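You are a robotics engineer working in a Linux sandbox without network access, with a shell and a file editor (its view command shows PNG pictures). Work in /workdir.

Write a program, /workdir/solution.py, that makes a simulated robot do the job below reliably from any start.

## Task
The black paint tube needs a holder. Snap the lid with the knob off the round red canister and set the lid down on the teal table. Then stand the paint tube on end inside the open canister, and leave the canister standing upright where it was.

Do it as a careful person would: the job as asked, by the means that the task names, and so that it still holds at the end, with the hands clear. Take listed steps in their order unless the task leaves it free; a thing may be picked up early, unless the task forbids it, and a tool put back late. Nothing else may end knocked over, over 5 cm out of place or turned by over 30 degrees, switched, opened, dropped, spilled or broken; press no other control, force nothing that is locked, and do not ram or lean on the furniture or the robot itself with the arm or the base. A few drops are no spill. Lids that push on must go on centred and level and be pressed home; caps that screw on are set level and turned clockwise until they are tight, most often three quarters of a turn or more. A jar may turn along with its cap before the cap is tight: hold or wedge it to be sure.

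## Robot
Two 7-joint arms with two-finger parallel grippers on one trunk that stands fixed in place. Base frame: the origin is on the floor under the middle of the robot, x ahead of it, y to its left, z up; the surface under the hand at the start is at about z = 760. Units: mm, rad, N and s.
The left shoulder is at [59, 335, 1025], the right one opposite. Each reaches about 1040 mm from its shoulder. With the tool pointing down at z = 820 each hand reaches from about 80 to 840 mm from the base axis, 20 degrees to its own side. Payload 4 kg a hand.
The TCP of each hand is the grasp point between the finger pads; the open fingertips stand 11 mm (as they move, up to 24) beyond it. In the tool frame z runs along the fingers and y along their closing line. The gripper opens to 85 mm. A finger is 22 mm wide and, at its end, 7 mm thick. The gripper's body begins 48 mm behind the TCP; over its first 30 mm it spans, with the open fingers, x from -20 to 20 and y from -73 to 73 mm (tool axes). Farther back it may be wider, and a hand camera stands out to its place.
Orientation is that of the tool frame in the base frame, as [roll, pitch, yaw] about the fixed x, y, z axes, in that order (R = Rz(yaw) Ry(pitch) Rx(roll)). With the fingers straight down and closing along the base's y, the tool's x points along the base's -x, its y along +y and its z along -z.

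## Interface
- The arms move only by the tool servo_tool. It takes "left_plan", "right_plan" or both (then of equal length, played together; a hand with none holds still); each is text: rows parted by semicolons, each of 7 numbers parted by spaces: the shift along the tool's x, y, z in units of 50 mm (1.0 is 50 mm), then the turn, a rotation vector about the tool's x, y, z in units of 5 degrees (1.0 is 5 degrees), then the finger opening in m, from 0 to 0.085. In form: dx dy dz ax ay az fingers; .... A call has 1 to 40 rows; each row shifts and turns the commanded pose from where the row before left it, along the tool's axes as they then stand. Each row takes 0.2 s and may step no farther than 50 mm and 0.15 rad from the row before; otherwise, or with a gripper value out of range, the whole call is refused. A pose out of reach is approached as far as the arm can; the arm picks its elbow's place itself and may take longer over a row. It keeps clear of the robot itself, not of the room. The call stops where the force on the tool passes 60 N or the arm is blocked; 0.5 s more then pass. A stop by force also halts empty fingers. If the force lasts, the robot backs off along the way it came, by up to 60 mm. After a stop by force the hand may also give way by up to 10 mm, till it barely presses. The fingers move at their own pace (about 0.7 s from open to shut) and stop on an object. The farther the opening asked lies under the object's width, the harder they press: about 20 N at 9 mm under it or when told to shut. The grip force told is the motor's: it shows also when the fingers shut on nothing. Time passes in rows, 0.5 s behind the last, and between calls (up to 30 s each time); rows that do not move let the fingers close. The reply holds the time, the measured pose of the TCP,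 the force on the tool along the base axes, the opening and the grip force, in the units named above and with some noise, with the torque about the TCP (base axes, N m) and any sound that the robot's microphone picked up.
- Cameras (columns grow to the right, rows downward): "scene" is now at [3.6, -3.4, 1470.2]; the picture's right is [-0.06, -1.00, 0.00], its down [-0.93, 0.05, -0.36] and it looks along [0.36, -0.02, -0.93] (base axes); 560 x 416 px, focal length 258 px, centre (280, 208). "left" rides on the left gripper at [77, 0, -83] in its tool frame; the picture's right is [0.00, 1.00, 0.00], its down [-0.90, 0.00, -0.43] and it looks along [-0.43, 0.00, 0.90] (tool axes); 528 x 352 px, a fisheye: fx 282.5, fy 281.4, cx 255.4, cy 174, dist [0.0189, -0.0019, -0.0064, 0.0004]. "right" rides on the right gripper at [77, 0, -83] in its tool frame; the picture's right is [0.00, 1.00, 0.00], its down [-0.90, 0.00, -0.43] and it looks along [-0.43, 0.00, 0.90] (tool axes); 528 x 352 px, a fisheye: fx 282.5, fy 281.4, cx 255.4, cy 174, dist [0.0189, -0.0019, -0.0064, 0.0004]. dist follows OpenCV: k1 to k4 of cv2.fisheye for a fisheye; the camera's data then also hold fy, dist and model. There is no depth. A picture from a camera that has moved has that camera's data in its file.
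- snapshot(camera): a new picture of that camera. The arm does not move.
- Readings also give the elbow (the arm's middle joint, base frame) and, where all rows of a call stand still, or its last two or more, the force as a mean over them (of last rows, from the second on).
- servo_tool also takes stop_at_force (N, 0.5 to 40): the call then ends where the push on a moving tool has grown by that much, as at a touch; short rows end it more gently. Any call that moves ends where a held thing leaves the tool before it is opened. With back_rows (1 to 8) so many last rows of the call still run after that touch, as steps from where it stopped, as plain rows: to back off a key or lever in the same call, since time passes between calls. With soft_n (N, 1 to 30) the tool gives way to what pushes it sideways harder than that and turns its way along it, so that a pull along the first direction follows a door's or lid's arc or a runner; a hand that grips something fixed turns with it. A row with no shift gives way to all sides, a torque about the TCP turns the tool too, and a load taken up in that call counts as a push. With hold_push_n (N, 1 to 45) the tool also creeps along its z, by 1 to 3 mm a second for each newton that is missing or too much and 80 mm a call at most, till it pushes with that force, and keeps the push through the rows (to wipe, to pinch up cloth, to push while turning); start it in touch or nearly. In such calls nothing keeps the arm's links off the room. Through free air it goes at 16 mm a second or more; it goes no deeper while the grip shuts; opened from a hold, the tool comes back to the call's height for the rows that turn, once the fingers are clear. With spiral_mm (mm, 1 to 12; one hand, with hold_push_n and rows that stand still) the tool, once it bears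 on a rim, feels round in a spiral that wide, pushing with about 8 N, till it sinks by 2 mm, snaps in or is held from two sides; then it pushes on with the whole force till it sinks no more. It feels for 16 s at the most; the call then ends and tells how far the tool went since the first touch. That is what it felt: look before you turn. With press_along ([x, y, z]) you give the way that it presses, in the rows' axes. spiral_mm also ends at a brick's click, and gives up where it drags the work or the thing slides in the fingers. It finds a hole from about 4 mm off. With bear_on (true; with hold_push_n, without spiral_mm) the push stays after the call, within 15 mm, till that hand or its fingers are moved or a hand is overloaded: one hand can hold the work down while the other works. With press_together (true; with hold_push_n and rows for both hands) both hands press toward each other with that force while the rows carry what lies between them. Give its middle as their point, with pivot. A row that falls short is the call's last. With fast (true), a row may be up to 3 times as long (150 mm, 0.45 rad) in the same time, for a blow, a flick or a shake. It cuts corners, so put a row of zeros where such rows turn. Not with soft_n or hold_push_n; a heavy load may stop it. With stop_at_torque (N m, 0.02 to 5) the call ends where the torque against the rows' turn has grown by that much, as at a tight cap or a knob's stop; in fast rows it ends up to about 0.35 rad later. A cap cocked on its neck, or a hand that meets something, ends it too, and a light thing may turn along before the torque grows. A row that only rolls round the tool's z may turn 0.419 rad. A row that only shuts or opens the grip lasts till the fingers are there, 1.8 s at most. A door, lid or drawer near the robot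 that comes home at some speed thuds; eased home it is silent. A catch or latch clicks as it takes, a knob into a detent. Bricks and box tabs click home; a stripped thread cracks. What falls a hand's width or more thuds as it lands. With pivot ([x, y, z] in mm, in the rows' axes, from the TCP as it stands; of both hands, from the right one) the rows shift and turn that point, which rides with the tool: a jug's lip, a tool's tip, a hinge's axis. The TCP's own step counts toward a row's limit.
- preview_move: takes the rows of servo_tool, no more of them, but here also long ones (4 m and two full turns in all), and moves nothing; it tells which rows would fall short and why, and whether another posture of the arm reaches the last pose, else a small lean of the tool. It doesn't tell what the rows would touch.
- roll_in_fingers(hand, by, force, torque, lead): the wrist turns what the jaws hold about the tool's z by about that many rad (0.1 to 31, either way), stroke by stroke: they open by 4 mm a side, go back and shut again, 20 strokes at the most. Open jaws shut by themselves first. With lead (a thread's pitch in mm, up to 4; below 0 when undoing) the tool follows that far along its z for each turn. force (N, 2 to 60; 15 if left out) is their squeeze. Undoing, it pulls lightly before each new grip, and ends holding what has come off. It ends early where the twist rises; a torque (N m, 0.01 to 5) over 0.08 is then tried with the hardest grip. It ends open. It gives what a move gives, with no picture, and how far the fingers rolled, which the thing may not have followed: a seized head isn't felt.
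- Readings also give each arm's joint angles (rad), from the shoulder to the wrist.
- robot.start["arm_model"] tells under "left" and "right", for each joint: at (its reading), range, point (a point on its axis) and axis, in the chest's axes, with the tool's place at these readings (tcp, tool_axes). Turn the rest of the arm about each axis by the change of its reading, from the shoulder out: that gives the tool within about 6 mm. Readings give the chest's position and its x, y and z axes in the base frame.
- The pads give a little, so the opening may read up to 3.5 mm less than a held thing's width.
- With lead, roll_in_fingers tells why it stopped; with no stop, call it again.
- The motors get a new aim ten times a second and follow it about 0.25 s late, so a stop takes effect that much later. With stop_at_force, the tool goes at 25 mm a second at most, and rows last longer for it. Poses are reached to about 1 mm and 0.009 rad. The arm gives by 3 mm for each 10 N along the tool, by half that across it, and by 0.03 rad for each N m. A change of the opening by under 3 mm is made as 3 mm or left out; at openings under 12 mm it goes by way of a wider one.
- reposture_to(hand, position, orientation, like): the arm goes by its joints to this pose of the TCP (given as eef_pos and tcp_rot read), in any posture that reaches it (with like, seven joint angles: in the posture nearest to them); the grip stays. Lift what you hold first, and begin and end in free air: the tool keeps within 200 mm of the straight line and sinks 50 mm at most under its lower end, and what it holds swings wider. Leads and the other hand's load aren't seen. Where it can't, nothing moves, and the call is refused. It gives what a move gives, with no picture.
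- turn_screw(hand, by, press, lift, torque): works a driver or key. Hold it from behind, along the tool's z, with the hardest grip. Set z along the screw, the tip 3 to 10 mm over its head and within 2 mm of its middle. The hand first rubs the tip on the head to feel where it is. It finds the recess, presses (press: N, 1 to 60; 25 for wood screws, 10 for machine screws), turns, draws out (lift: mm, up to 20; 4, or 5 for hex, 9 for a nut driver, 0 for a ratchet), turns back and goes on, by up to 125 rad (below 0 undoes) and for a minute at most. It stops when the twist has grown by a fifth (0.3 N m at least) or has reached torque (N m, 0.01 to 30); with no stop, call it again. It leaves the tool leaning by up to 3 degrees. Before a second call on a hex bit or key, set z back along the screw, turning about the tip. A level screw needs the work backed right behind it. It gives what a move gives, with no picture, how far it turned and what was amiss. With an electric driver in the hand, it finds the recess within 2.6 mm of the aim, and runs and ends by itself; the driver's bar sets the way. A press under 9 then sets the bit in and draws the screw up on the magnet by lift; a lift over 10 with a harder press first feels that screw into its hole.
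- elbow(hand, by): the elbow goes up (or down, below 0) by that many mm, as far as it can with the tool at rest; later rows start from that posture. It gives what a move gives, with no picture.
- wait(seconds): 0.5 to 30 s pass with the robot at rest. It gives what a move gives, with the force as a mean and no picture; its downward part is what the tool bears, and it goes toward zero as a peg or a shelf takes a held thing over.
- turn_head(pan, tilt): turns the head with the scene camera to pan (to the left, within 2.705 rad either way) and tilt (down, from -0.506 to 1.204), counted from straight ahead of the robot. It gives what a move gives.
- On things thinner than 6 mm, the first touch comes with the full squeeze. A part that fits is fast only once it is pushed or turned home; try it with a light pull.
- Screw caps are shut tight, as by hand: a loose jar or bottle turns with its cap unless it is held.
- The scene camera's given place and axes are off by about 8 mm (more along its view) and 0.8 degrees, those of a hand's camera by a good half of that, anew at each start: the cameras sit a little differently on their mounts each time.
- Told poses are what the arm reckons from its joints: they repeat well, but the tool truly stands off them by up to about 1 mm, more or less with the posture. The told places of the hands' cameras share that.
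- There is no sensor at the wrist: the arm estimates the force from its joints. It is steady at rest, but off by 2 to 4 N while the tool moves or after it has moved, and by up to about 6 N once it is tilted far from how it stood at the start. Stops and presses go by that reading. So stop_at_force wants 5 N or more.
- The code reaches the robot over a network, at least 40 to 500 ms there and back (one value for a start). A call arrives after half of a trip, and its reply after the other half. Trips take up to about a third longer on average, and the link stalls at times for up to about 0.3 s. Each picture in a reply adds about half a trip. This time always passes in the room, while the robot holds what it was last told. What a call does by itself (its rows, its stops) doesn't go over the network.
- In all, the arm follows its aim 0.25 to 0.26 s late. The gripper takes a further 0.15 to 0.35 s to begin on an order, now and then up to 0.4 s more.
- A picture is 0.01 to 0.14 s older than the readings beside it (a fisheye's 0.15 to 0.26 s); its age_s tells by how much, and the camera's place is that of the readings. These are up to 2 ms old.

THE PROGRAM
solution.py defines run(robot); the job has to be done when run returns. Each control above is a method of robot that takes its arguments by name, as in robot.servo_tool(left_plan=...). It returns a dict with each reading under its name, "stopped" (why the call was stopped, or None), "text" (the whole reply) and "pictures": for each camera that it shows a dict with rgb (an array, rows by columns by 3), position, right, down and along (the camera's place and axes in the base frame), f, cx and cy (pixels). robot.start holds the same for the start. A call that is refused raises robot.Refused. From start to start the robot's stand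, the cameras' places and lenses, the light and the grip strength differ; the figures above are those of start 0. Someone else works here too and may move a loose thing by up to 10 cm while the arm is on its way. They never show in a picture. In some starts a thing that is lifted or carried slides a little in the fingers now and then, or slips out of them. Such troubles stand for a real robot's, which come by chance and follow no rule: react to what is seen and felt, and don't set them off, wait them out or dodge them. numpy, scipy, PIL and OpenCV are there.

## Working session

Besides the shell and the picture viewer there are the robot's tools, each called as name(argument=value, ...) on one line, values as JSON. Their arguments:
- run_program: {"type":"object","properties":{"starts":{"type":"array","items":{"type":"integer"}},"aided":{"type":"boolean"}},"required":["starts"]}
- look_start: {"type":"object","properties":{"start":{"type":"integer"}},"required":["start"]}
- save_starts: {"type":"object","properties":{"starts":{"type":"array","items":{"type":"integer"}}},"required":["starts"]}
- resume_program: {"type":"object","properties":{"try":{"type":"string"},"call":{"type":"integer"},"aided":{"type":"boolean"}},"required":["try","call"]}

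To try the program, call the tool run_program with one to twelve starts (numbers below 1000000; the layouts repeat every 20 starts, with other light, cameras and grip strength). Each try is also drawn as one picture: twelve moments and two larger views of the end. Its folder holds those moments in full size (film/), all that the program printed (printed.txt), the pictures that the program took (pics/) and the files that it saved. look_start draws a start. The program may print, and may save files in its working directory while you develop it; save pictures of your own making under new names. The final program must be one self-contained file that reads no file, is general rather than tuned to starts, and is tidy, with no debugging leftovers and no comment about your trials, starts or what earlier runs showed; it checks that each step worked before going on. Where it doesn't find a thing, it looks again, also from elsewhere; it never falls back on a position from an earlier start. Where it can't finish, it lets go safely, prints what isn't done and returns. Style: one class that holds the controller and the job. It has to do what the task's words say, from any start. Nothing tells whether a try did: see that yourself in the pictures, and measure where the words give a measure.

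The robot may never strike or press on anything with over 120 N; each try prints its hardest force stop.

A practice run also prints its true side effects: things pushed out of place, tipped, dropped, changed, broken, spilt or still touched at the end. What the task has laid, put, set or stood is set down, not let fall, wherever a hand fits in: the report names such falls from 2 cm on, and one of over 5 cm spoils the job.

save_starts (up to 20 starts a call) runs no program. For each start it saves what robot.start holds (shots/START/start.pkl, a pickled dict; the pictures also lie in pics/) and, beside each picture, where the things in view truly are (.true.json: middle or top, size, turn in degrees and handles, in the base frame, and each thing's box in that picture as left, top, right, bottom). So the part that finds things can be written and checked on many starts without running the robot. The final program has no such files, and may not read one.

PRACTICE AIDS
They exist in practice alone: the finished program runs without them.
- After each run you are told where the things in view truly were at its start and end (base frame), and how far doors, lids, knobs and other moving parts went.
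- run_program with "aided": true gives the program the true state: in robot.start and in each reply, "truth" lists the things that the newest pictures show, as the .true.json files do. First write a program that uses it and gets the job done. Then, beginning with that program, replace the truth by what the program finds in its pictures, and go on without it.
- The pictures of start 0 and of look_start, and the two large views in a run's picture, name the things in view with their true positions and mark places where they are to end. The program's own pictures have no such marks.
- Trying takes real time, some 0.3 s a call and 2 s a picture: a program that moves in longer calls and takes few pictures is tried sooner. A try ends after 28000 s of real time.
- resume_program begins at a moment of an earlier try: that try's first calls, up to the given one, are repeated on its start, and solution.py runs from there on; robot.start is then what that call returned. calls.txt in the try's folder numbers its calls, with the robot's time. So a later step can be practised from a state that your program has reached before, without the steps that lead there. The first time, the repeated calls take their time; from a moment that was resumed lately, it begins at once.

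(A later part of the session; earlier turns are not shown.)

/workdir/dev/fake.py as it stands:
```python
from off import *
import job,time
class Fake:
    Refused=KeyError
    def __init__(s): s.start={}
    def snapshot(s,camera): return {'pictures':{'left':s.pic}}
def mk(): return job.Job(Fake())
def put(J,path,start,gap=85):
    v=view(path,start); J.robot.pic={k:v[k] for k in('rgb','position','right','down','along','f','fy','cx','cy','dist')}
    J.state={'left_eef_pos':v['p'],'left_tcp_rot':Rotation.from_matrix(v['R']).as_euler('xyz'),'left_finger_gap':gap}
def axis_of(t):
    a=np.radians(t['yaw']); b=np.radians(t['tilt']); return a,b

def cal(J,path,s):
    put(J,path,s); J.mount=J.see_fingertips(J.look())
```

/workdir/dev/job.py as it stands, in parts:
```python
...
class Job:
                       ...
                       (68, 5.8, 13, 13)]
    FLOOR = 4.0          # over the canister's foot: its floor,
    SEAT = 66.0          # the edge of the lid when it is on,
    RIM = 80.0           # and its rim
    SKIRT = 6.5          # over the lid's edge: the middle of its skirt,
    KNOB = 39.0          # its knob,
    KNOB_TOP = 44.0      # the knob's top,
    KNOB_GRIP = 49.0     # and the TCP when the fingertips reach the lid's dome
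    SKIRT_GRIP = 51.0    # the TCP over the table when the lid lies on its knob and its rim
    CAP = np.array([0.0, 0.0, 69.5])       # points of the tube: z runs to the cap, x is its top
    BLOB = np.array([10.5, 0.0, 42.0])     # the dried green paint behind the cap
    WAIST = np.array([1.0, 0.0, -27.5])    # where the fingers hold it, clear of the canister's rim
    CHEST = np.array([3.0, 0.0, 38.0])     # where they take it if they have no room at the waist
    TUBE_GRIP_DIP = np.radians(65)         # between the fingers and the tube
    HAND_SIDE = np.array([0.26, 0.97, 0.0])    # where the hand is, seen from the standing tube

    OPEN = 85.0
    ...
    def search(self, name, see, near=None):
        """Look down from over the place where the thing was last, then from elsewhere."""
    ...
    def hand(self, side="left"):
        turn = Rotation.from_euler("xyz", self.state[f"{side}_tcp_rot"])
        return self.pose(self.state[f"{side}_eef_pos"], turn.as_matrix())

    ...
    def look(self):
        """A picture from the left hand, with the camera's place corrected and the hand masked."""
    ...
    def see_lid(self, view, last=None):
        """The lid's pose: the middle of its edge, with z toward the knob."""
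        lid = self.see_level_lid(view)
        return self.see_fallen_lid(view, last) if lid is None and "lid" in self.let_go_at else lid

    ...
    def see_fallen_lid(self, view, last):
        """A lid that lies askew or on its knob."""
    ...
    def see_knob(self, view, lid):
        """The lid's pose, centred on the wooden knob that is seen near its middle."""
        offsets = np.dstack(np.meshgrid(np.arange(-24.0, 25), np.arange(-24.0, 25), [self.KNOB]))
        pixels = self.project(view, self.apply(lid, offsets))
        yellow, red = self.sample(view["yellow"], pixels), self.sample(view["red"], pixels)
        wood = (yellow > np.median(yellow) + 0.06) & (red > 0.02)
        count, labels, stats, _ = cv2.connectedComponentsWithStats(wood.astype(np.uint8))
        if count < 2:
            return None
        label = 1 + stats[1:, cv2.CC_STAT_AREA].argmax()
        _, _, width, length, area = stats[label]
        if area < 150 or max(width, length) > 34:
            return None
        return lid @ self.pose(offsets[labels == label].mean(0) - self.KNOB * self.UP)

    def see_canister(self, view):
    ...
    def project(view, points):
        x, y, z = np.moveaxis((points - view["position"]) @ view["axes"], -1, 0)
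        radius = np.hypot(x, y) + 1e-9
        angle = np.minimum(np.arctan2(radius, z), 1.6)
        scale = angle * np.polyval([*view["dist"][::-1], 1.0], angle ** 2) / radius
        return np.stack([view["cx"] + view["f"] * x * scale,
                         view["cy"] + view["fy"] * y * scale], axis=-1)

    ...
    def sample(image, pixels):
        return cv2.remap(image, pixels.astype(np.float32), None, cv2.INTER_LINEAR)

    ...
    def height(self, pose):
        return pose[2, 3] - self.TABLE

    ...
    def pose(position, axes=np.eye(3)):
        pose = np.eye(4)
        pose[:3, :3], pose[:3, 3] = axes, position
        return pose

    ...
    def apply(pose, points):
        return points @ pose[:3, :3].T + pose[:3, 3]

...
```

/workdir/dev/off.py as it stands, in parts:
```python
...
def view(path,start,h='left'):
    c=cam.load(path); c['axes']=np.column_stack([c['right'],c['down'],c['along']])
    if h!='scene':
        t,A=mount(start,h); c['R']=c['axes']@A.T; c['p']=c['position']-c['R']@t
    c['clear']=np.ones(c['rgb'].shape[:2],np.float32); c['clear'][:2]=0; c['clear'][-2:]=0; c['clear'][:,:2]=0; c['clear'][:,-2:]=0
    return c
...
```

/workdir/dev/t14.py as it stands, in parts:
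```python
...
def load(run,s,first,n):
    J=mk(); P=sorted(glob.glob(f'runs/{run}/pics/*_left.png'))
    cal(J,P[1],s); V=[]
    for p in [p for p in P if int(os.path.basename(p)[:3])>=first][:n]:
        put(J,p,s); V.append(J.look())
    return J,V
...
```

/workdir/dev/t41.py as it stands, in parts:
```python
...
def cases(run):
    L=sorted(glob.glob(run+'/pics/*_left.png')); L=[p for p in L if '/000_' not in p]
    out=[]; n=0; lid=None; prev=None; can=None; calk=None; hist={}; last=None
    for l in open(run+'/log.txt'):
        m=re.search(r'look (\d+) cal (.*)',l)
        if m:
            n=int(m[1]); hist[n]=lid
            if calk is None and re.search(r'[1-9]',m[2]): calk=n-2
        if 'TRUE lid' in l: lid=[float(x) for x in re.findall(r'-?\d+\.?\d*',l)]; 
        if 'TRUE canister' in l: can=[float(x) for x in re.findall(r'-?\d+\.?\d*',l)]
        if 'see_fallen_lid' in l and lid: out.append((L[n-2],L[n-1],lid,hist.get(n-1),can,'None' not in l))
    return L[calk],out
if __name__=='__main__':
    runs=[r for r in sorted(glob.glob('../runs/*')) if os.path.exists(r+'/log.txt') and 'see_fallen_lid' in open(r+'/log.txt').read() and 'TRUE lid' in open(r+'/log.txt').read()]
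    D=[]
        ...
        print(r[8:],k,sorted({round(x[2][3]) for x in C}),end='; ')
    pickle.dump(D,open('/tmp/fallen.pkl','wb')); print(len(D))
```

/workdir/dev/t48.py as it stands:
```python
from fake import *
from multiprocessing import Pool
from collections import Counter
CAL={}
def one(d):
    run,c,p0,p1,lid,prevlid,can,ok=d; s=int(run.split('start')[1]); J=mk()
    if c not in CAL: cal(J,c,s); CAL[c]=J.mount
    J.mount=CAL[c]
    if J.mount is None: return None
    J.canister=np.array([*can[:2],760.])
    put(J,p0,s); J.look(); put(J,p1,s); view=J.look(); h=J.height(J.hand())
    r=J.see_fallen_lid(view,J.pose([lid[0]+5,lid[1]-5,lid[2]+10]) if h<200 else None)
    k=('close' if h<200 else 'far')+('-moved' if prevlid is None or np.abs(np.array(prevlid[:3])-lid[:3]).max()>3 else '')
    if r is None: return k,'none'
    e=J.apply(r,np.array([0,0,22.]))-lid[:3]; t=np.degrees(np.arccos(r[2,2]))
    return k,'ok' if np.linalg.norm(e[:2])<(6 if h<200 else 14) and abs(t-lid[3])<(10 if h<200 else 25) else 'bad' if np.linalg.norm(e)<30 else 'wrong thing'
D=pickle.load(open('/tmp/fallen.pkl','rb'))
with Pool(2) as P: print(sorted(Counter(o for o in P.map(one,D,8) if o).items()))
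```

```bash
cd /workdir/dev; cat > t49.py <<'EOF'
from fake import *
import re,random
from multiprocessing import Pool
def cases(run):
    L=sorted(glob.glob(run+'/pics/*_left.png')); L=[p for p in L if '/000_' not in p]
    out=[]; n=0; lid=None; calk=None
    for l in open(run+'/log.txt'):
        m=re.search(r'look (\d+) cal (.*)',l)
        if m:
            n=int(m[1])
            if calk is None and re.search(r'[1-9]',m[2]): calk=n-2
        if 'TRUE lid' in l: lid=[float(x) for x in re.findall(r'-?\d+\.?\d*',l)]
        if 'see_level_lid' in l and lid and 'None' not in l and n<=len(L):
            e=[float(x) for x in re.findall(r'-?\d+\.?\d*',l)]
            out.append((L[n-1],lid,e[:3]))
    return L[calk],out
def stats(J,view,lid):
    offsets = np.dstack(np.meshgrid(np.arange(-24.0, 25), np.arange(-24.0, 25), [J.KNOB]))
    pixels = J.project(view, J.apply(lid, offsets))
    yellow, red = J.sample(view["yellow"], pixels), J.sample(view["red"], pixels)
    wood = (yellow > np.median(yellow) + 0.06) & (red > 0.02)
    count, labels, st, _ = cv2.connectedComponentsWithStats(wood.astype(np.uint8))
    if count<2: return None
    label = 1 + st[1:, cv2.CC_STAT_AREA].argmax(); m=labels==label
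    rgb=J.sample(view['rgb'].astype(np.float32),pixels); R,G,B=np.moveaxis(rgb,-1,0); rr=(R-G)/(R+G+30)
    return [st[label,4],max(st[label,2:4]),np.median(yellow[m]),np.median(yellow),np.median(rr[m]),np.median(rr[~m]),np.median(R[m])]
def one(r):
    try: c,C=cases(r)
    except Exception: return []
    s=int(r.split('start')[1]); J=mk(); cal(J,c,s)
    if J.mount is None: return []
    out=[]
    for p,lid,e in C[:8]:
        put(J,p,s); v=J.look(); x=stats(J,v,J.pose(e))
        if x: out.append((p,lid[3],x))
    return out
if __name__=='__main__':
    runs=[r for r in sorted(glob.glob('../runs/*')) if os.path.exists(r+'/log.txt') and 'see_level_lid' in open(r+'/log.txt').read() and 'TRUE lid' in open(r+'/log.txt').read()]
    print(len(runs))
    with Pool(2) as P: O=sum(P.map(one,runs),[])
    pickle.dump(O,open('/tmp/knobs.pkl','wb'))
    A=np.array([o[2] for o in O if o[1]<30]); print(len(A)); np.set_printoptions(precision=3,suppress=True)
    print(np.percentile(A,[0,1,5,50,95,99,100],axis=0))
EOF
time python t49.py
cat > t50.py <<'EOF'
from t49 import *
from t41 import cases as fc
import job
CAL={}
def one(d):
    run,c,p0,p1,lid,prevlid,can,ok=d; s=int(run.split('start')[1]); J=mk()
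    if c not in CAL: cal(J,c,s); CAL[c]=J.mount
    J.mount=CAL[c]
    if J.mount is None: return None
    J.canister=np.array([*can[:2],760.])
    put(J,p0,s); J.look(); put(J,p1,s); view=J.look(); h=J.height(J.hand())
    got=[]; k=J.see_knob
    def sk(v,l): r=k(v,l); got.append((r is not None,stats(J,v,l))); return r
    J.see_knob=sk
    r=J.see_fallen_lid(view,J.pose([lid[0]+5,lid[1]-5,lid[2]+10]) if h<200 else None)
    if r is None: return p1,h,lid,None,None,None
    e=J.apply(r,np.array([0,0,22.]))-lid[:3]; t=np.degrees(np.arccos(r[2,2]))
    return p1,h,lid,e,t,got
D=pickle.load(open('/tmp/fallen.pkl','rb'))
c,C=fc('../runs/079_start124'); D+=[('../runs/079_start124',c,*x) for x in C[:8]]
pickle.dump(D,open('/tmp/fallen2.pkl','wb'))
with Pool(2) as P: O=[o for o in P.map(one,D,8) if o]
np.set_printoptions(precision=3,suppress=True,linewidth=200)
for p,h,lid,e,t,got in O:
    if e is None: print(p[8:],'none',lid); continue
    ok=np.linalg.norm(e[:2])<(6 if h<200 else 14) and abs(t-lid[3])<(10 if h<200 else 25)
    if not ok or got[0][0]: print(p[8:],'OK' if ok else 'BAD',round(h),lid[3],e.round(),round(t),got[0][0],np.array(got[0][1]))
EOF
time python t50.py
```

```text
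89
214
[[300.     21.      0.107  -0.01    0.089   0.287 128.165]
 [301.65   21.      0.109  -0.005   0.094   0.293 132.96 ]
 [320.     22.      0.116   0.      0.096   0.311 139.565]
 [348.5    23.      0.143   0.029   0.116   0.348 166.116]
 [383.     24.      0.161   0.045   0.138   0.375 186.401]
 [393.74   24.87    0.167   0.061   0.145   0.384 193.374]
 [409.     25.      0.183   0.068   0.151   0.387 215.656]]
019_start21/pics/060_left.png none [574.0, 178.0, 782.0, 180.0, -21.0]
020_start19/pics/054_left.png none [619.0, 124.0, 782.0, 180.0, -11.0]
021_start21/pics/074_left.png none [503.0, 163.0, 782.0, 180.0, -96.0]
021_start21/pics/098_left.png none [545.0, 118.0, 782.0, 142.0, -93.0]
021_start21/pics/144_left.png none [555.0, 194.0, 782.0, 180.0, -93.0]
023_start21/pics/090_left.png none [609.0, 127.0, 782.0, 180.0, -88.0]
024_start35/pics/027_left.png none [464.0, 289.0, 782.0, 142.0, -130.0]
024_start35/pics/040_left.png BAD 321 142.0 [13.  7. 29.] 34 True [576.     31.      0.036  -0.04    0.417   0.14   51.193]
024_start35/pics/061_left.png none [461.0, 272.0, 782.0, 142.0, -129.0]
024_start35/pics/087_left.png BAD 321 180.0 [ 4.  9. -1.] 146 False None
024_start35/pics/126_left.png none [525.0, 140.0, 782.0, 142.0, -156.0]
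027_start35/pics/043_left.png BAD 321 142.0 [-8. 19. 21.] 33 True [195.     31.      0.029  -0.051   0.494   0.211  77.406]
030_start35/pics/130_left.png none [472.0, 196.0, 782.0, 180.0, -125.0]
031_start21/pics/066_left.png none [535.0, 165.0, 782.0, 142.0, -10.0]
032_start19/pics/056_left.png none [422.0, 164.0, 782.0, 142.0, -8.0]
032_start19/pics/060_left.png BAD 320 142.0 [-13. -33.  14.] 35 True [239.     30.     -0.008  -0.079   0.441   0.115  94.698]
033_start30/pics/028_left.png none [526.0, 201.0, 782.0, 180.0, -69.0]
033_start30/pics/054_left.png none [497.0, 157.0, 782.0, 180.0, -68.0]
033_start38/pics/028_left.png none [469.0, 203.0, 782.0, 142.0, -44.0]
033_start38/pics/049_left.png none [456.0, 193.0, 782.0, 142.0, -23.0]
033_start38/pics/108_left.png BAD 125 142.0 [ 0. -2. -3.] 160 False None
049_start21/pics/070_left.png none [536.0, 177.0, 782.0, 143.0, -105.0]
049_start21/pics/089_left.png BAD 133 143.0 [ 1. -5. -1.] 154 False None
050_start21/pics/049_left.png BAD 135 164.0 [-3.  1.  3.] 142 False None
050_start21/pics/067_left.png none [535.0, 170.0, 783.0, 164.0, -17.0]
051_start19/pics/058_left.png none [421.0, 168.0, 782.0, 143.0, -15.0]
051_start19/pics/072_left.png BAD 132 143.0 [ -6. -31.  20.] 38 True [175.     24.      0.028  -0.043   0.513   0.348 101.583]
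051_start19/pics/085_left.png BAD 134 143.0 [ -5. -32.  19.] 38 True [180.     25.      0.029  -0.043   0.51    0.349 100.072]
051_start19/pics/157_left.png none [415.0, 161.0, 782.0, 142.0, 18.0]
051_start19/pics/192_left.png none [415.0, 213.0, 782.0, 142.0, 4.0]
053_start19/pics/061_left.png none [422.0, 164.0, 782.0, 142.0, -9.0]
055_start21/pics/085_left.png none [544.0, 153.0, 783.0, 164.0, -21.0]
074_start124/pics/042_left.png BAD 127 142.0 [13. -2. 36.] 34 True [232.     32.      0.063  -0.016   0.492  -0.129  98.902]
074_start124/pics/054_left.png none [500.0, 165.0, 782.0, 142.0, -51.0]
074_start124/pics/080_left.png none [470.0, 101.0, 782.0, 142.0, -53.0]
075_start132/pics/149_left.png none [527.0, 121.0, 782.0, 142.0, -110.0]
075_start132/pics/154_left.png none [527.0, 121.0, 782.0, 142.0, -110.0]
075_start132/pics/238_left.png none [541.0, 119.0, 782.0, 142.0, -84.0]
075_start132/pics/264_left.png none [500.0, 186.0, 782.0, 142.0, -71.0]
076_start124/pics/043_left.png BAD 132 142.0 [12. -1. 35.] 34 True [257.     34.      0.059  -0.015   0.496  -0.128 101.   ]
076_start124/pics/071_left.png none [470.0, 157.0, 782.0, 142.0, -67.0]
076_start124/pics/112_left.png none [458.0, 95.0, 782.0, 142.0, -55.0]
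078_start1/pics/030_left.png none [593.0, 227.0, 782.0, 142.0, -94.0]
078_start1/pics/052_left.png none [602.0, 224.0, 782.0, 142.0, -77.0]
078_start1/pics/084_left.png none [514.0, 154.0, 782.0, 143.0, -76.0]
078_start3/pics/029_left.png none [507.0, 76.0, 782.0, 142.0, -91.0]
078_start5/pics/033_left.png none [578.0, 217.0, 782.0, 142.0, -66.0]
078_start5/pics/065_left.png none [517.0, 175.0, 782.0, 142.0, -69.0]
079_start124/pics/054_left.png BAD 132 142.0 [12. -3. 36.] 34 True [192.     33.      0.059  -0.021   0.496  -0.129 101.114]
079_start124/pics/068_left.png BAD 133 142.0 [13. -3. 36.] 35 True [217.     31.      0.058  -0.018   0.491  -0.128 101.975]
real	0m9.161s
user	0m13.758s
sys	0m0.901s

real	4m47.603s
user	9m16.632s
sys	0m2.285s
```

```bash
cd /workdir/dev; python - <<'EOF'
s=open('job.py').read()
old='''        label = 1 + stats[1:, cv2.CC_STAT_AREA].argmax()
        _, _, width, length, area = stats[label]
        if area < 150 or max(width, length) > 34:
            return None
        return lid @ self.pose(offsets[labels == label].mean(0) - self.KNOB * self.UP)
'''
new='''        label = 1 + stats[1:, cv2.CC_STAT_AREA].argmax()
        knob, (_, _, width, length, area) = labels == label, stats[label]
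        if area < 150 or max(width, length) > 34 or np.median(red[knob]) > 0.19:
            return None
        return lid @ self.pose(offsets[knob].mean(0) - self.KNOB * self.UP)
'''
assert old in s
s=s.replace(old,new).replace("SKIRT_GRIP = 51.0","SKIRT_GRIP = 56.0")
open('job.py','w').write(s)
EOF
sed -i 's#/tmp/fallen.pkl#/tmp/fallen2.pkl#' t48.py; time python t48.py; cat x3.py; cat mk.sh; cat lg.sh
```

```text
[(('close', 'bad'), 2), (('close', 'ok'), 101), (('close-moved', 'bad'), 1), (('close-moved', 'none'), 20), (('close-moved', 'ok'), 2), (('far', 'none'), 1), (('far', 'ok'), 99), (('far-moved', 'bad'), 1), (('far-moved', 'none'), 16), (('far-moved', 'ok'), 6)]
class X(Logged):
    def get_ready(s):
        super().get_ready()
        s.let_go_at['lid']=s.hand(); s.canister=np.array([*s.known['canister'][:2],760.])
    def stand_tube(s): pass
def run(robot): X(robot).run()
#!/bin/sh
cd /workdir; cat dev/job.py dev/log.py $* > solution.py; python3 -c "import ast;ast.parse(open('solution.py').read())"
#!/bin/sh
# compact log view: lg.sh RUN [from] [to]
sed -n "${2:-1},${3:-\$}p" /workdir/runs/$1/log.txt | grep -v ' look ' | sed 's/ q \[[^]]*\]//; s/array//g; s/stopped in row/row/; s/ (left hand)//; s/the force on the tool changed.*/force/' | tr -s ' ' | sed 's/\[ /[/g' | cut -c1-150
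real	4m53.392s
user	9m29.955s
sys	0m2.856s
```

```bash
cd /workdir; sh dev/mk.sh dev/x3.py; sed -n 15,26p runs/078_start3/calls.txt | cut -c1-150; grep -n "LETGO" runs/078_start3/log.txt | head -2
```

```text
15 18.8 s servo_tool
16 20.4 s servo_tool
17 24.5 s servo_tool
18 25.6 s wait
19 27.4 s servo_tool
20 28.8 s servo_tool
21 29.6 s servo_tool
22 31.4 s servo_tool
23 33.1 s reposture_to
24 33.3 s snapshot
25 37.2 s reposture_to
26 37.3 s snapshot
33:LETGO
138:LETGO
```

resume_program(try="058_start124", call=19, aided=true)

```text
start 124: the program ran to its end; ended at 102 s after 43 calls; force stops 0; side effects: none; picture: runs/080_start124/film.png
truly, at the start (base frame, mm): canister middle [370.0, 60.0, 800.0], turned 90.0 degrees; paint tube middle [329.0, -190.0, 775.0], turned 160.0 degrees; lid middle [370.0, 60.0, 848.0], turned 90.0 degrees; box lid middle [570.0, 300.0, 857.0], turned 102.0 degrees; stapler arm middle [369.0, 281.0, 801.0], turned to -0.0 degrees (shut 0.0, open 9.0); craft kit in cellophane middle [535.0, -131.0, 765.0], turned 66.0 degrees; craft kit in cellophane middle [554.0, -258.0, 768.0], turned 68.0 degrees; stapler middle [370.0, 280.0, 776.0], turned 110.0 degrees; gift box middle [570.0, 300.0, 808.0], turned 102.0 degrees; craft kit in cellophane middle [691.0, -177.0, 771.0], turned 66.0 degrees
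truly, at the end (base frame, mm): canister middle [370.0, 59.0, 800.0], turned 90.0 degrees; paint tube middle [329.0, -190.0, 775.0], turned 160.0 degrees; oval tin top [370.0, 59.0, 764.0], turned 90.0 degrees; lid middle [466.0, 88.0, 782.0], turned -49.0 degrees; stapler arm middle [369.0, 281.0, 801.0], turned to -0.0 degrees (shut 0.0, open 9.0); box lid middle [570.0, 300.0, 857.0], turned 102.0 degrees; gift box middle [570.0, 300.0, 808.0], turned 102.0 degrees; stapler middle [370.0, 280.0, 776.0], turned 110.0 degrees; craft kit in cellophane middle [535.0, -131.0, 765.0], turned 66.0 degrees; paper gift bag middle [462.0, -564.0, 874.0]; paper gift bag middle [558.0, -556.0, 874.0]; paper gift bag middle [484.0, -697.0, 874.0]; craft kit in cellophane middle [554.0, -258.0, 768.0], turned 68.0 degrees; craft kit in cellophane middle [691.0, -177.0, 771.0], turned 66.0 degrees; paper gift bag middle [637.0, -558.0, 874.0]; paper gift bag middle [558.0, -689.0, 874.0]
truly, parts that move: stapler arm turns from 0 (shut) to 9 (open) degrees: -0 at the start, -0 to -0 on the way, -0 at the end
Done: the lid lies on the table and the paint tube stands in the canister.
```

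resume_program(try="058_start132", call=40, aided=true)

```text
start 132: the program ran to its end; ended at 210 s after 54 calls; force stops 0; side effects: none; picture: runs/081_start132/film.png
truly, at the start (base frame, mm): canister middle [420.0, 110.0, 800.0], turned 90.0 degrees; paint tube middle [379.0, -140.0, 775.0], turned 160.0 degrees; craft kit in cellophane middle [585.0, -81.0, 765.0], turned 66.0 degrees; craft kit in cellophane middle [604.0, -208.0, 768.0], turned 68.0 degrees; lid middle [420.0, 110.0, 848.0], turned 90.0 degrees; stapler arm middle [420.0, 331.0, 801.0], turned to -0.0 degrees (shut 0.0, open 9.0); craft kit in cellophane middle [741.0, -127.0, 771.0], turned 66.0 degrees; stapler middle [420.0, 330.0, 776.0], turned 110.0 degrees; box lid middle [620.0, 350.0, 857.0], turned 102.0 degrees; craft kit in cellophane middle [727.0, -270.0, 773.0], turned 75.0 degrees; gift box middle [620.0, 350.0, 808.0], turned 102.0 degrees; paper gift bag middle [608.0, -507.0, 874.0]; paper gift bag middle [511.0, -514.0, 874.0]; paper gift bag middle [687.0, -509.0, 874.0]
truly, at the end (base frame, mm): canister middle [420.0, 108.0, 800.0], turned 90.0 degrees; paint tube middle [379.0, -140.0, 775.0], turned 160.0 degrees; oval tin top [420.0, 108.0, 764.0], turned 90.0 degrees; lid middle [512.0, 183.0, 782.0], turned -114.0 degrees; box lid middle [620.0, 350.0, 857.0], turned 102.0 degrees; stapler arm middle [420.0, 331.0, 801.0], turned to -0.0 degrees (shut 0.0, open 9.0); gift box middle [620.0, 350.0, 808.0], turned 102.0 degrees; stapler middle [420.0, 330.0, 776.0], turned 110.0 degrees; craft kit in cellophane middle [585.0, -81.0, 765.0], turned 66.0 degrees; paper gift bag middle [511.0, -514.0, 874.0]; paper gift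 bag middle [608.0, -507.0, 874.0]; disc sander plug middle [482.0, 600.0, 845.0], turned 90.0 degrees; paper gift bag middle [534.0, -648.0, 874.0]; disc sander cord middle [643.0, 572.0, 768.0]; paper gift bag middle [608.0, -640.0, 874.0]
truly, parts that move: stapler arm turns from 0 (shut) to 9 (open) degrees: -0 at the start, -0 to -0 on the way, -0 at the end
Setback: what the hand held has slipped out
Done: the lid lies on the table and the paint tube stands in the canister.
```

resume_program(try="078_start3", call=19, aided=true)

```text
start 3: the program ran to its end; ended at 94 s after 35 calls; force stops 0; side effects: none; picture: runs/082_start3/film.png
truly, at the start (base frame, mm): canister middle [320.0, 110.0, 800.0], turned 90.0 degrees; paint tube middle [279.0, -140.0, 775.0], turned 160.0 degrees; lid middle [320.0, 110.0, 848.0], turned 90.0 degrees; box lid middle [520.0, 350.0, 857.0], turned 102.0 degrees; stapler arm middle [319.0, 331.0, 801.0], turned to -0.0 degrees (shut 0.0, open 9.0); craft kit in cellophane middle [485.0, -81.0, 765.0], turned 66.0 degrees; gift box middle [520.0, 350.0, 808.0], turned 102.0 degrees; craft kit in cellophane middle [504.0, -208.0, 768.0], turned 68.0 degrees; stapler middle [320.0, 330.0, 776.0], turned 110.0 degrees; craft kit in cellophane middle [641.0, -127.0, 771.0], turned 66.0 degrees; craft kit in cellophane middle [627.0, -270.0, 773.0], turned 75.0 degrees; paper gift bag middle [508.0, -506.0, 874.0]
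truly, at the end (base frame, mm): canister middle [320.0, 109.0, 800.0], turned 90.0 degrees; paint tube middle [279.0, -140.0, 775.0], turned 160.0 degrees; oval tin top [320.0, 109.0, 764.0], turned 90.0 degrees; lid middle [444.0, 162.0, 782.0], turned -89.0 degrees; box lid middle [520.0, 350.0, 857.0], turned 102.0 degrees; gift box middle [520.0, 350.0, 808.0], turned 102.0 degrees; stapler arm middle [319.0, 331.0, 801.0], turned to -0.0 degrees (shut 0.0, open 9.0); stapler middle [320.0, 330.0, 776.0], turned 110.0 degrees; craft kit in cellophane middle [485.0, -81.0, 765.0], turned 66.0 degrees; paper gift bag middle [412.0, -514.0, 874.0]; paper gift bag middle [508.0, -506.0, 874.0]; paper gift bag middle [434.0, -647.0, 874.0]; paper gift bag middle [587.0, -508.0, 874.0]; paper gift bag middle [508.0, -639.0, 874.0]; craft kit in cellophane middle [641.0, -127.0, 771.0], turned 66.0 degrees; craft kit in cellophane middle [504.0, -208.0, 768.0], turned 68.0 degrees
truly, parts that move: stapler arm turns from 0 (shut) to 9 (open) degrees: -0 at the start, -0 to -0 on the way, -0 at the end
Done: the lid lies on the table and the paint tube stands in the canister.
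```

resume_program(try="044_start35", call=22, aided=true)

```text
start 35: the program ran to its end; ended at 62 s after 26 calls; force stops 0; side effects: none; picture: runs/083_start35/film.png
truly, at the start (base frame, mm): canister middle [370.0, 110.0, 800.0], turned 90.0 degrees; paint tube middle [329.0, -140.0, 775.0], turned 160.0 degrees; box lid middle [570.0, 350.0, 857.0], turned 102.0 degrees; lid middle [370.0, 110.0, 848.0], turned 90.0 degrees; stapler arm middle [369.0, 331.0, 801.0], turned to -0.0 degrees (shut 0.0, open 9.0); gift box middle [570.0, 350.0, 808.0], turned 102.0 degrees; stapler middle [370.0, 330.0, 776.0], turned 110.0 degrees; craft kit in cellophane middle [535.0, -81.0, 765.0], turned 66.0 degrees; craft kit in cellophane middle [554.0, -208.0, 768.0], turned 68.0 degrees; disc sander plug middle [432.0, 600.0, 845.0], turned 90.0 degrees; paper gift bag middle [462.0, -514.0, 874.0]; paper gift bag middle [558.0, -506.0, 874.0]; craft kit in cellophane middle [691.0, -127.0, 771.0], turned 66.0 degrees; disc sander cord middle [593.0, 572.0, 768.0]; craft kit in cellophane middle [677.0, -270.0, 773.0], turned 75.0 degrees
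truly, at the end (base frame, mm): canister middle [370.0, 110.0, 800.0], turned 90.0 degrees; paint tube middle [329.0, -140.0, 775.0], turned 160.0 degrees; oval tin top [370.0, 110.0, 764.0], turned 90.0 degrees; lid middle [496.0, 164.0, 782.0], turned 101.0 degrees; box lid middle [570.0, 350.0, 857.0], turned 102.0 degrees; gift box middle [570.0, 350.0, 808.0], turned 102.0 degrees; stapler arm middle [369.0, 331.0, 801.0], turned to -0.0 degrees (shut 0.0, open 9.0); stapler middle [370.0, 330.0, 776.0], turned 110.0 degrees; craft kit in cellophane middle [535.0, -81.0, 765.0], turned 66.0 degrees; paper gift bag middle [462.0, -514.0, 874.0]; paper gift bag middle [558.0, -506.0, 874.0]; paper gift bag middle [484.0, -647.0, 874.0]; paper gift bag middle [558.0, -639.0, 874.0]; craft kit in cellophane middle [691.0, -127.0, 771.0], turned 66.0 degrees; paper gift bag middle [637.0, -508.0, 874.0]; craft kit in cellophane middle [554.0, -208.0, 768.0], turned 68.0 degrees
truly, parts that move: stapler arm turns from 0 (shut) to 9 (open) degrees: -0 at the start, -0 to -0 on the way, -0 at the end
Done: the lid lies on the table and the paint tube stands in the canister.
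```

resume_program(try="021_start21", call=25, aided=true)

```text
start 21: the program ran to its end; ended at 122 s after 50 calls; force stops 0; side effects: none; picture: runs/084_start21/film.png
truly, at the start (base frame, mm): canister middle [420.0, 110.0, 800.0], turned 90.0 degrees; paint tube middle [379.0, -140.0, 775.0], turned 160.0 degrees; box lid middle [620.0, 350.0, 857.0], turned 102.0 degrees; stapler arm middle [419.0, 331.0, 801.0], turned to -0.0 degrees (shut 0.0, open 9.0); lid middle [420.0, 110.0, 848.0], turned 90.0 degrees; stapler middle [420.0, 330.0, 776.0], turned 110.0 degrees; gift box middle [620.0, 350.0, 808.0], turned 102.0 degrees; disc sander plug middle [482.0, 600.0, 845.0], turned 90.0 degrees; craft kit in cellophane middle [585.0, -81.0, 765.0], turned 66.0 degrees; craft kit in cellophane middle [604.0, -208.0, 768.0], turned 68.0 degrees
truly, at the end (base frame, mm): canister middle [420.0, 110.0, 800.0], turned 90.0 degrees; paint tube middle [379.0, -140.0, 775.0], turned 160.0 degrees; oval tin top [420.0, 110.0, 764.0], turned 90.0 degrees; lid middle [522.0, 168.0, 782.0], turned -107.0 degrees; box lid middle [620.0, 350.0, 857.0], turned 102.0 degrees; stapler arm middle [419.0, 331.0, 801.0], turned to -0.0 degrees (shut 0.0, open 9.0); gift box middle [620.0, 350.0, 808.0], turned 102.0 degrees; stapler middle [420.0, 330.0, 776.0], turned 110.0 degrees; craft kit in cellophane middle [585.0, -81.0, 765.0], turned 66.0 degrees; paper gift bag middle [512.0, -514.0, 874.0]; paper gift bag middle [608.0, -506.0, 874.0]; paper gift bag middle [534.0, -647.0, 874.0]; craft kit in cellophane middle [604.0, -208.0, 768.0], turned 68.0 degrees; craft kit in cellophane middle [741.0, -127.0, 771.0], turned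 66.0 degrees; paper gift bag middle [608.0, -639.0, 874.0]; disc sander plug middle [482.0, 600.0, 845.0], turned 90.0 degrees
truly, parts that move: stapler arm turns from 0 (shut) to 9 (open) degrees: -0 at the start, -0 to -0 on the way, -0 at the end
Setback: what the hand held has slipped out
Done: the lid lies on the table and the paint tube stands in the canister.
```

resume_program(try="032_start19", call=19, aided=true)

```text
start 19: the program ran to its end; ended at 92 s after 34 calls; force stops 0; side effects: none; picture: runs/085_start19/film.png
truly, at the start (base frame, mm): canister middle [320.0, 110.0, 800.0], turned 90.0 degrees; paint tube middle [279.0, -140.0, 775.0], turned 160.0 degrees; lid middle [320.0, 110.0, 848.0], turned 90.0 degrees; box lid middle [520.0, 350.0, 857.0], turned 102.0 degrees; stapler arm middle [320.0, 331.0, 801.0], turned to -0.0 degrees (shut 0.0, open 9.0); craft kit in cellophane middle [485.0, -81.0, 765.0], turned 66.0 degrees; gift box middle [520.0, 350.0, 808.0], turned 102.0 degrees; craft kit in cellophane middle [504.0, -208.0, 768.0], turned 68.0 degrees; stapler middle [320.0, 330.0, 776.0], turned 110.0 degrees; craft kit in cellophane middle [641.0, -127.0, 771.0], turned 66.0 degrees; craft kit in cellophane middle [627.0, -270.0, 773.0], turned 75.0 degrees
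truly, at the end (base frame, mm): canister middle [320.0, 109.0, 800.0], turned 90.0 degrees; paint tube middle [279.0, -140.0, 775.0], turned 160.0 degrees; oval tin top [320.0, 109.0, 764.0], turned 90.0 degrees; lid middle [424.0, 163.0, 782.0], turned -7.0 degrees; stapler arm middle [320.0, 331.0, 801.0], turned to -0.0 degrees (shut 0.0, open 9.0); box lid middle [519.0, 358.0, 857.0], turned 97.0 degrees; gift box middle [518.0, 359.0, 808.0], turned 97.0 degrees; stapler middle [320.0, 330.0, 776.0], turned 110.0 degrees; craft kit in cellophane middle [485.0, -81.0, 765.0], turned 66.0 degrees; paper gift bag middle [411.0, -514.0, 874.0]; paper gift bag middle [508.0, -507.0, 874.0]; paper gift bag middle [434.0, -648.0, 874.0]; paper gift bag middle [587.0, -509.0, 874.0]; paper gift bag middle [508.0, -640.0, 874.0]; craft kit in cellophane middle [504.0, -208.0, 768.0], turned 68.0 degrees; craft kit in cellophane middle [641.0, -127.0, 771.0], turned 66.0 degrees
truly, parts that move: stapler arm turns from 0 (shut) to 9 (open) degrees: -0 at the start, -0 to -0 on the way, -0 at the end
Done: the lid lies on the table and the paint tube stands in the canister.
```

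```bash
cd /workdir; sh dev/lg.sh 085_start19 | tail -48; for r in 080_start124 081_start132 082_start3 083_start35 084_start21; do echo $r; grep "TRUE lid" runs/$r/log.txt | sed -n '1p;$p'; done
```

```text
 TRUE lid [464. 197. 782. 142. -11.]
 TRUE stapler [320. 330. 776. 0. 110.]
 TRUE gift box [518. 359. 808. 0. 97.]
t=28.2 play [321. 109.3 1080.1] [-0.0, -0.0, -1.0] gap 85.3 
t=29.0 play [321. 109.3 1080.1] [-0.0, -0.0, -1.0] gap 85.3 
t=30.1 repo [350.2 99.2 1079.9] [-0.0, 0.0, -1.0] gap 85.3 
t=31.5 repo [320.1 108.7 1080.4] [0.0, 0.0, -1.0] gap 85.3 
 see_level_lid None
 see_fallen_lid (([461.6, 184. , 796.5]), ([6.1, 31.9, -47.2]), 79.2)
t=38.0 repo [462. 184.6 1080. ] [-0.0, -0.0, -1.0] gap 85.3 
 spot [444. 148.]
t=43.3 repo [505.7 176.5 1010.1] [-0.0, 0.0, -1.0] gap 85.3 
t=44.3 play [505.5 175.9 949.7] [-0.0, 0.0, -1.0] gap 85.3 
t=45.4 play [505.3 175.4 896.4] [0.0, 0.0, -1.0] gap 85.3 
 see_level_lid None
 see_fallen_lid (([461.6, 183.5, 799.1]), ([6.8, 31.7, -47.2]), 77.9)
 take [505.3 175.3 816.8] yaw 80 crowd 0.0 ontable True
t=49.3 play [504.9 175.7 862.3] [0.0, -0.01, -1.0] gap 36.7 
t=52.0 play [505.4 175.5 815.5] [0.0, 0.0, -1.0] gap 36.7 
t=53.8 play [505.5 175.5 815.6] [0.0, 0.0, -1.0] gap 3.2 
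 TRUE lid [463. 195. 785. 143. -8.]
t=55.5 play [524.9 175.4 820.4] [0.0, 0.0, -1.0] gap 3.2 
 TRUE lid [482. 195. 790. 143. -8.]
t=56.9 play [525.1 175.7 851.4] [-0.0, 0.0, -1.0] gap 3.2 
 TRUE lid [482. 195. 821. 143. -8.]
t=58.2 play [465.7 143.7 849.7] [0.01, 0.0, -1.0] gap 3.2 
 TRUE lid [423. 163. 820. 143. -8.]
t=59.0 play [466.1 143.6 854. ] [-0.0, 0.0, -1.0] gap 3.2 
 TRUE lid [423. 163. 824. 143. -8.]
t=63.2 play [466.4 143.6 810.9] [-0.0, 0.0, -1.0] gap 3.2 ['row 18: force
 TRUE lid [423. 163. 782. 142. -8.]
t=66.0 play [466.7 143.6 810.1] [0.0, 0.0, -1.0] gap 26.6 
 TRUE lid [424. 163. 782. 142. -7.]
t=67.7 play [466.2 144.4 1011.5] [0.0, 0.0, -1.0] gap 26.6 
t=69.5 play [466.3 144.4 1010.8] [0.0, 0.0, -1.0] gap 85.0 
t=74.3 repo [422.3 151.9 1009.8] [-0.0, 0.0, -1.0] gap 85.0 
t=75.3 play [423. 151.4 950.4] [0.0, 0.0, -1.0] gap 85.0 
t=76.5 play [422. 152.2 889. ] [0.0, -0.0, -1.0] gap 85.0 
 see_level_lid None
 see_fallen_lid None
t=83.0 play [422. 151.8 1010.3] [0.0, -0.0, -1.0] gap 85.0 
t=84.5 repo [422.2 151.6 1079.7] [0.0, -0.0, -1.0] gap 85.0 
 see_level_lid None
 see_fallen_lid (([422.3, 150.7, 798.7]), ([-0.7, 33.5, -46.5]), 91.3)
t=90.7 play [422.9 151. 949.9] [0.0, 0.0, -1.0] gap 85.0 
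t=91.8 play [421.8 150.3 889.2] [0.0, 0.0, -1.0] gap 85.0 
 see_level_lid None
 see_fallen_lid (([423.1, 150.4, 798.5]), ([-0.6, 33.5, -46.5]), 91.0)
080_start124
      TRUE lid [491. 170. 782. 142. -56.]
      TRUE lid [466.  88. 782. 143. -49.]
081_start132
      TRUE lid [ 551.  179.  782.  144. -113.]
      TRUE lid [ 512.  183.  782.  142. -114.]
082_start3
      TRUE lid [507.  76. 782. 142. -91.]
      TRUE lid [444. 162. 782. 143. -89.]
083_start35
      TRUE lid [483. 167. 782.   0. 101.]
      TRUE lid [496. 164. 782.   0. 101.]
084_start21
      TRUE lid [502. 181. 782. 142. -93.]
      TRUE lid [ 522.  168.  782.  142. -107.]
```

```bash
cd /workdir; awk 'length>100' dev/job.py; python - <<'EOF'
import re,ast
s=open('dev/job.py').read(); t=ast.parse(s)
c=[n for n in t.body if isinstance(n,ast.ClassDef)][0]
for n in c.body:
    names=[n.name] if isinstance(n,ast.FunctionDef) else [x.id for x in getattr(n,'targets',[]) if isinstance(x,ast.Name)]
    for m in names:
        if len(re.findall(r'\b'+m+r'\b',s))<2: print('unused',m)
EOF
cp dev/job.py dev/job_v7.py; cp dev/job.py solution.py
```

```text
unused __init__
```

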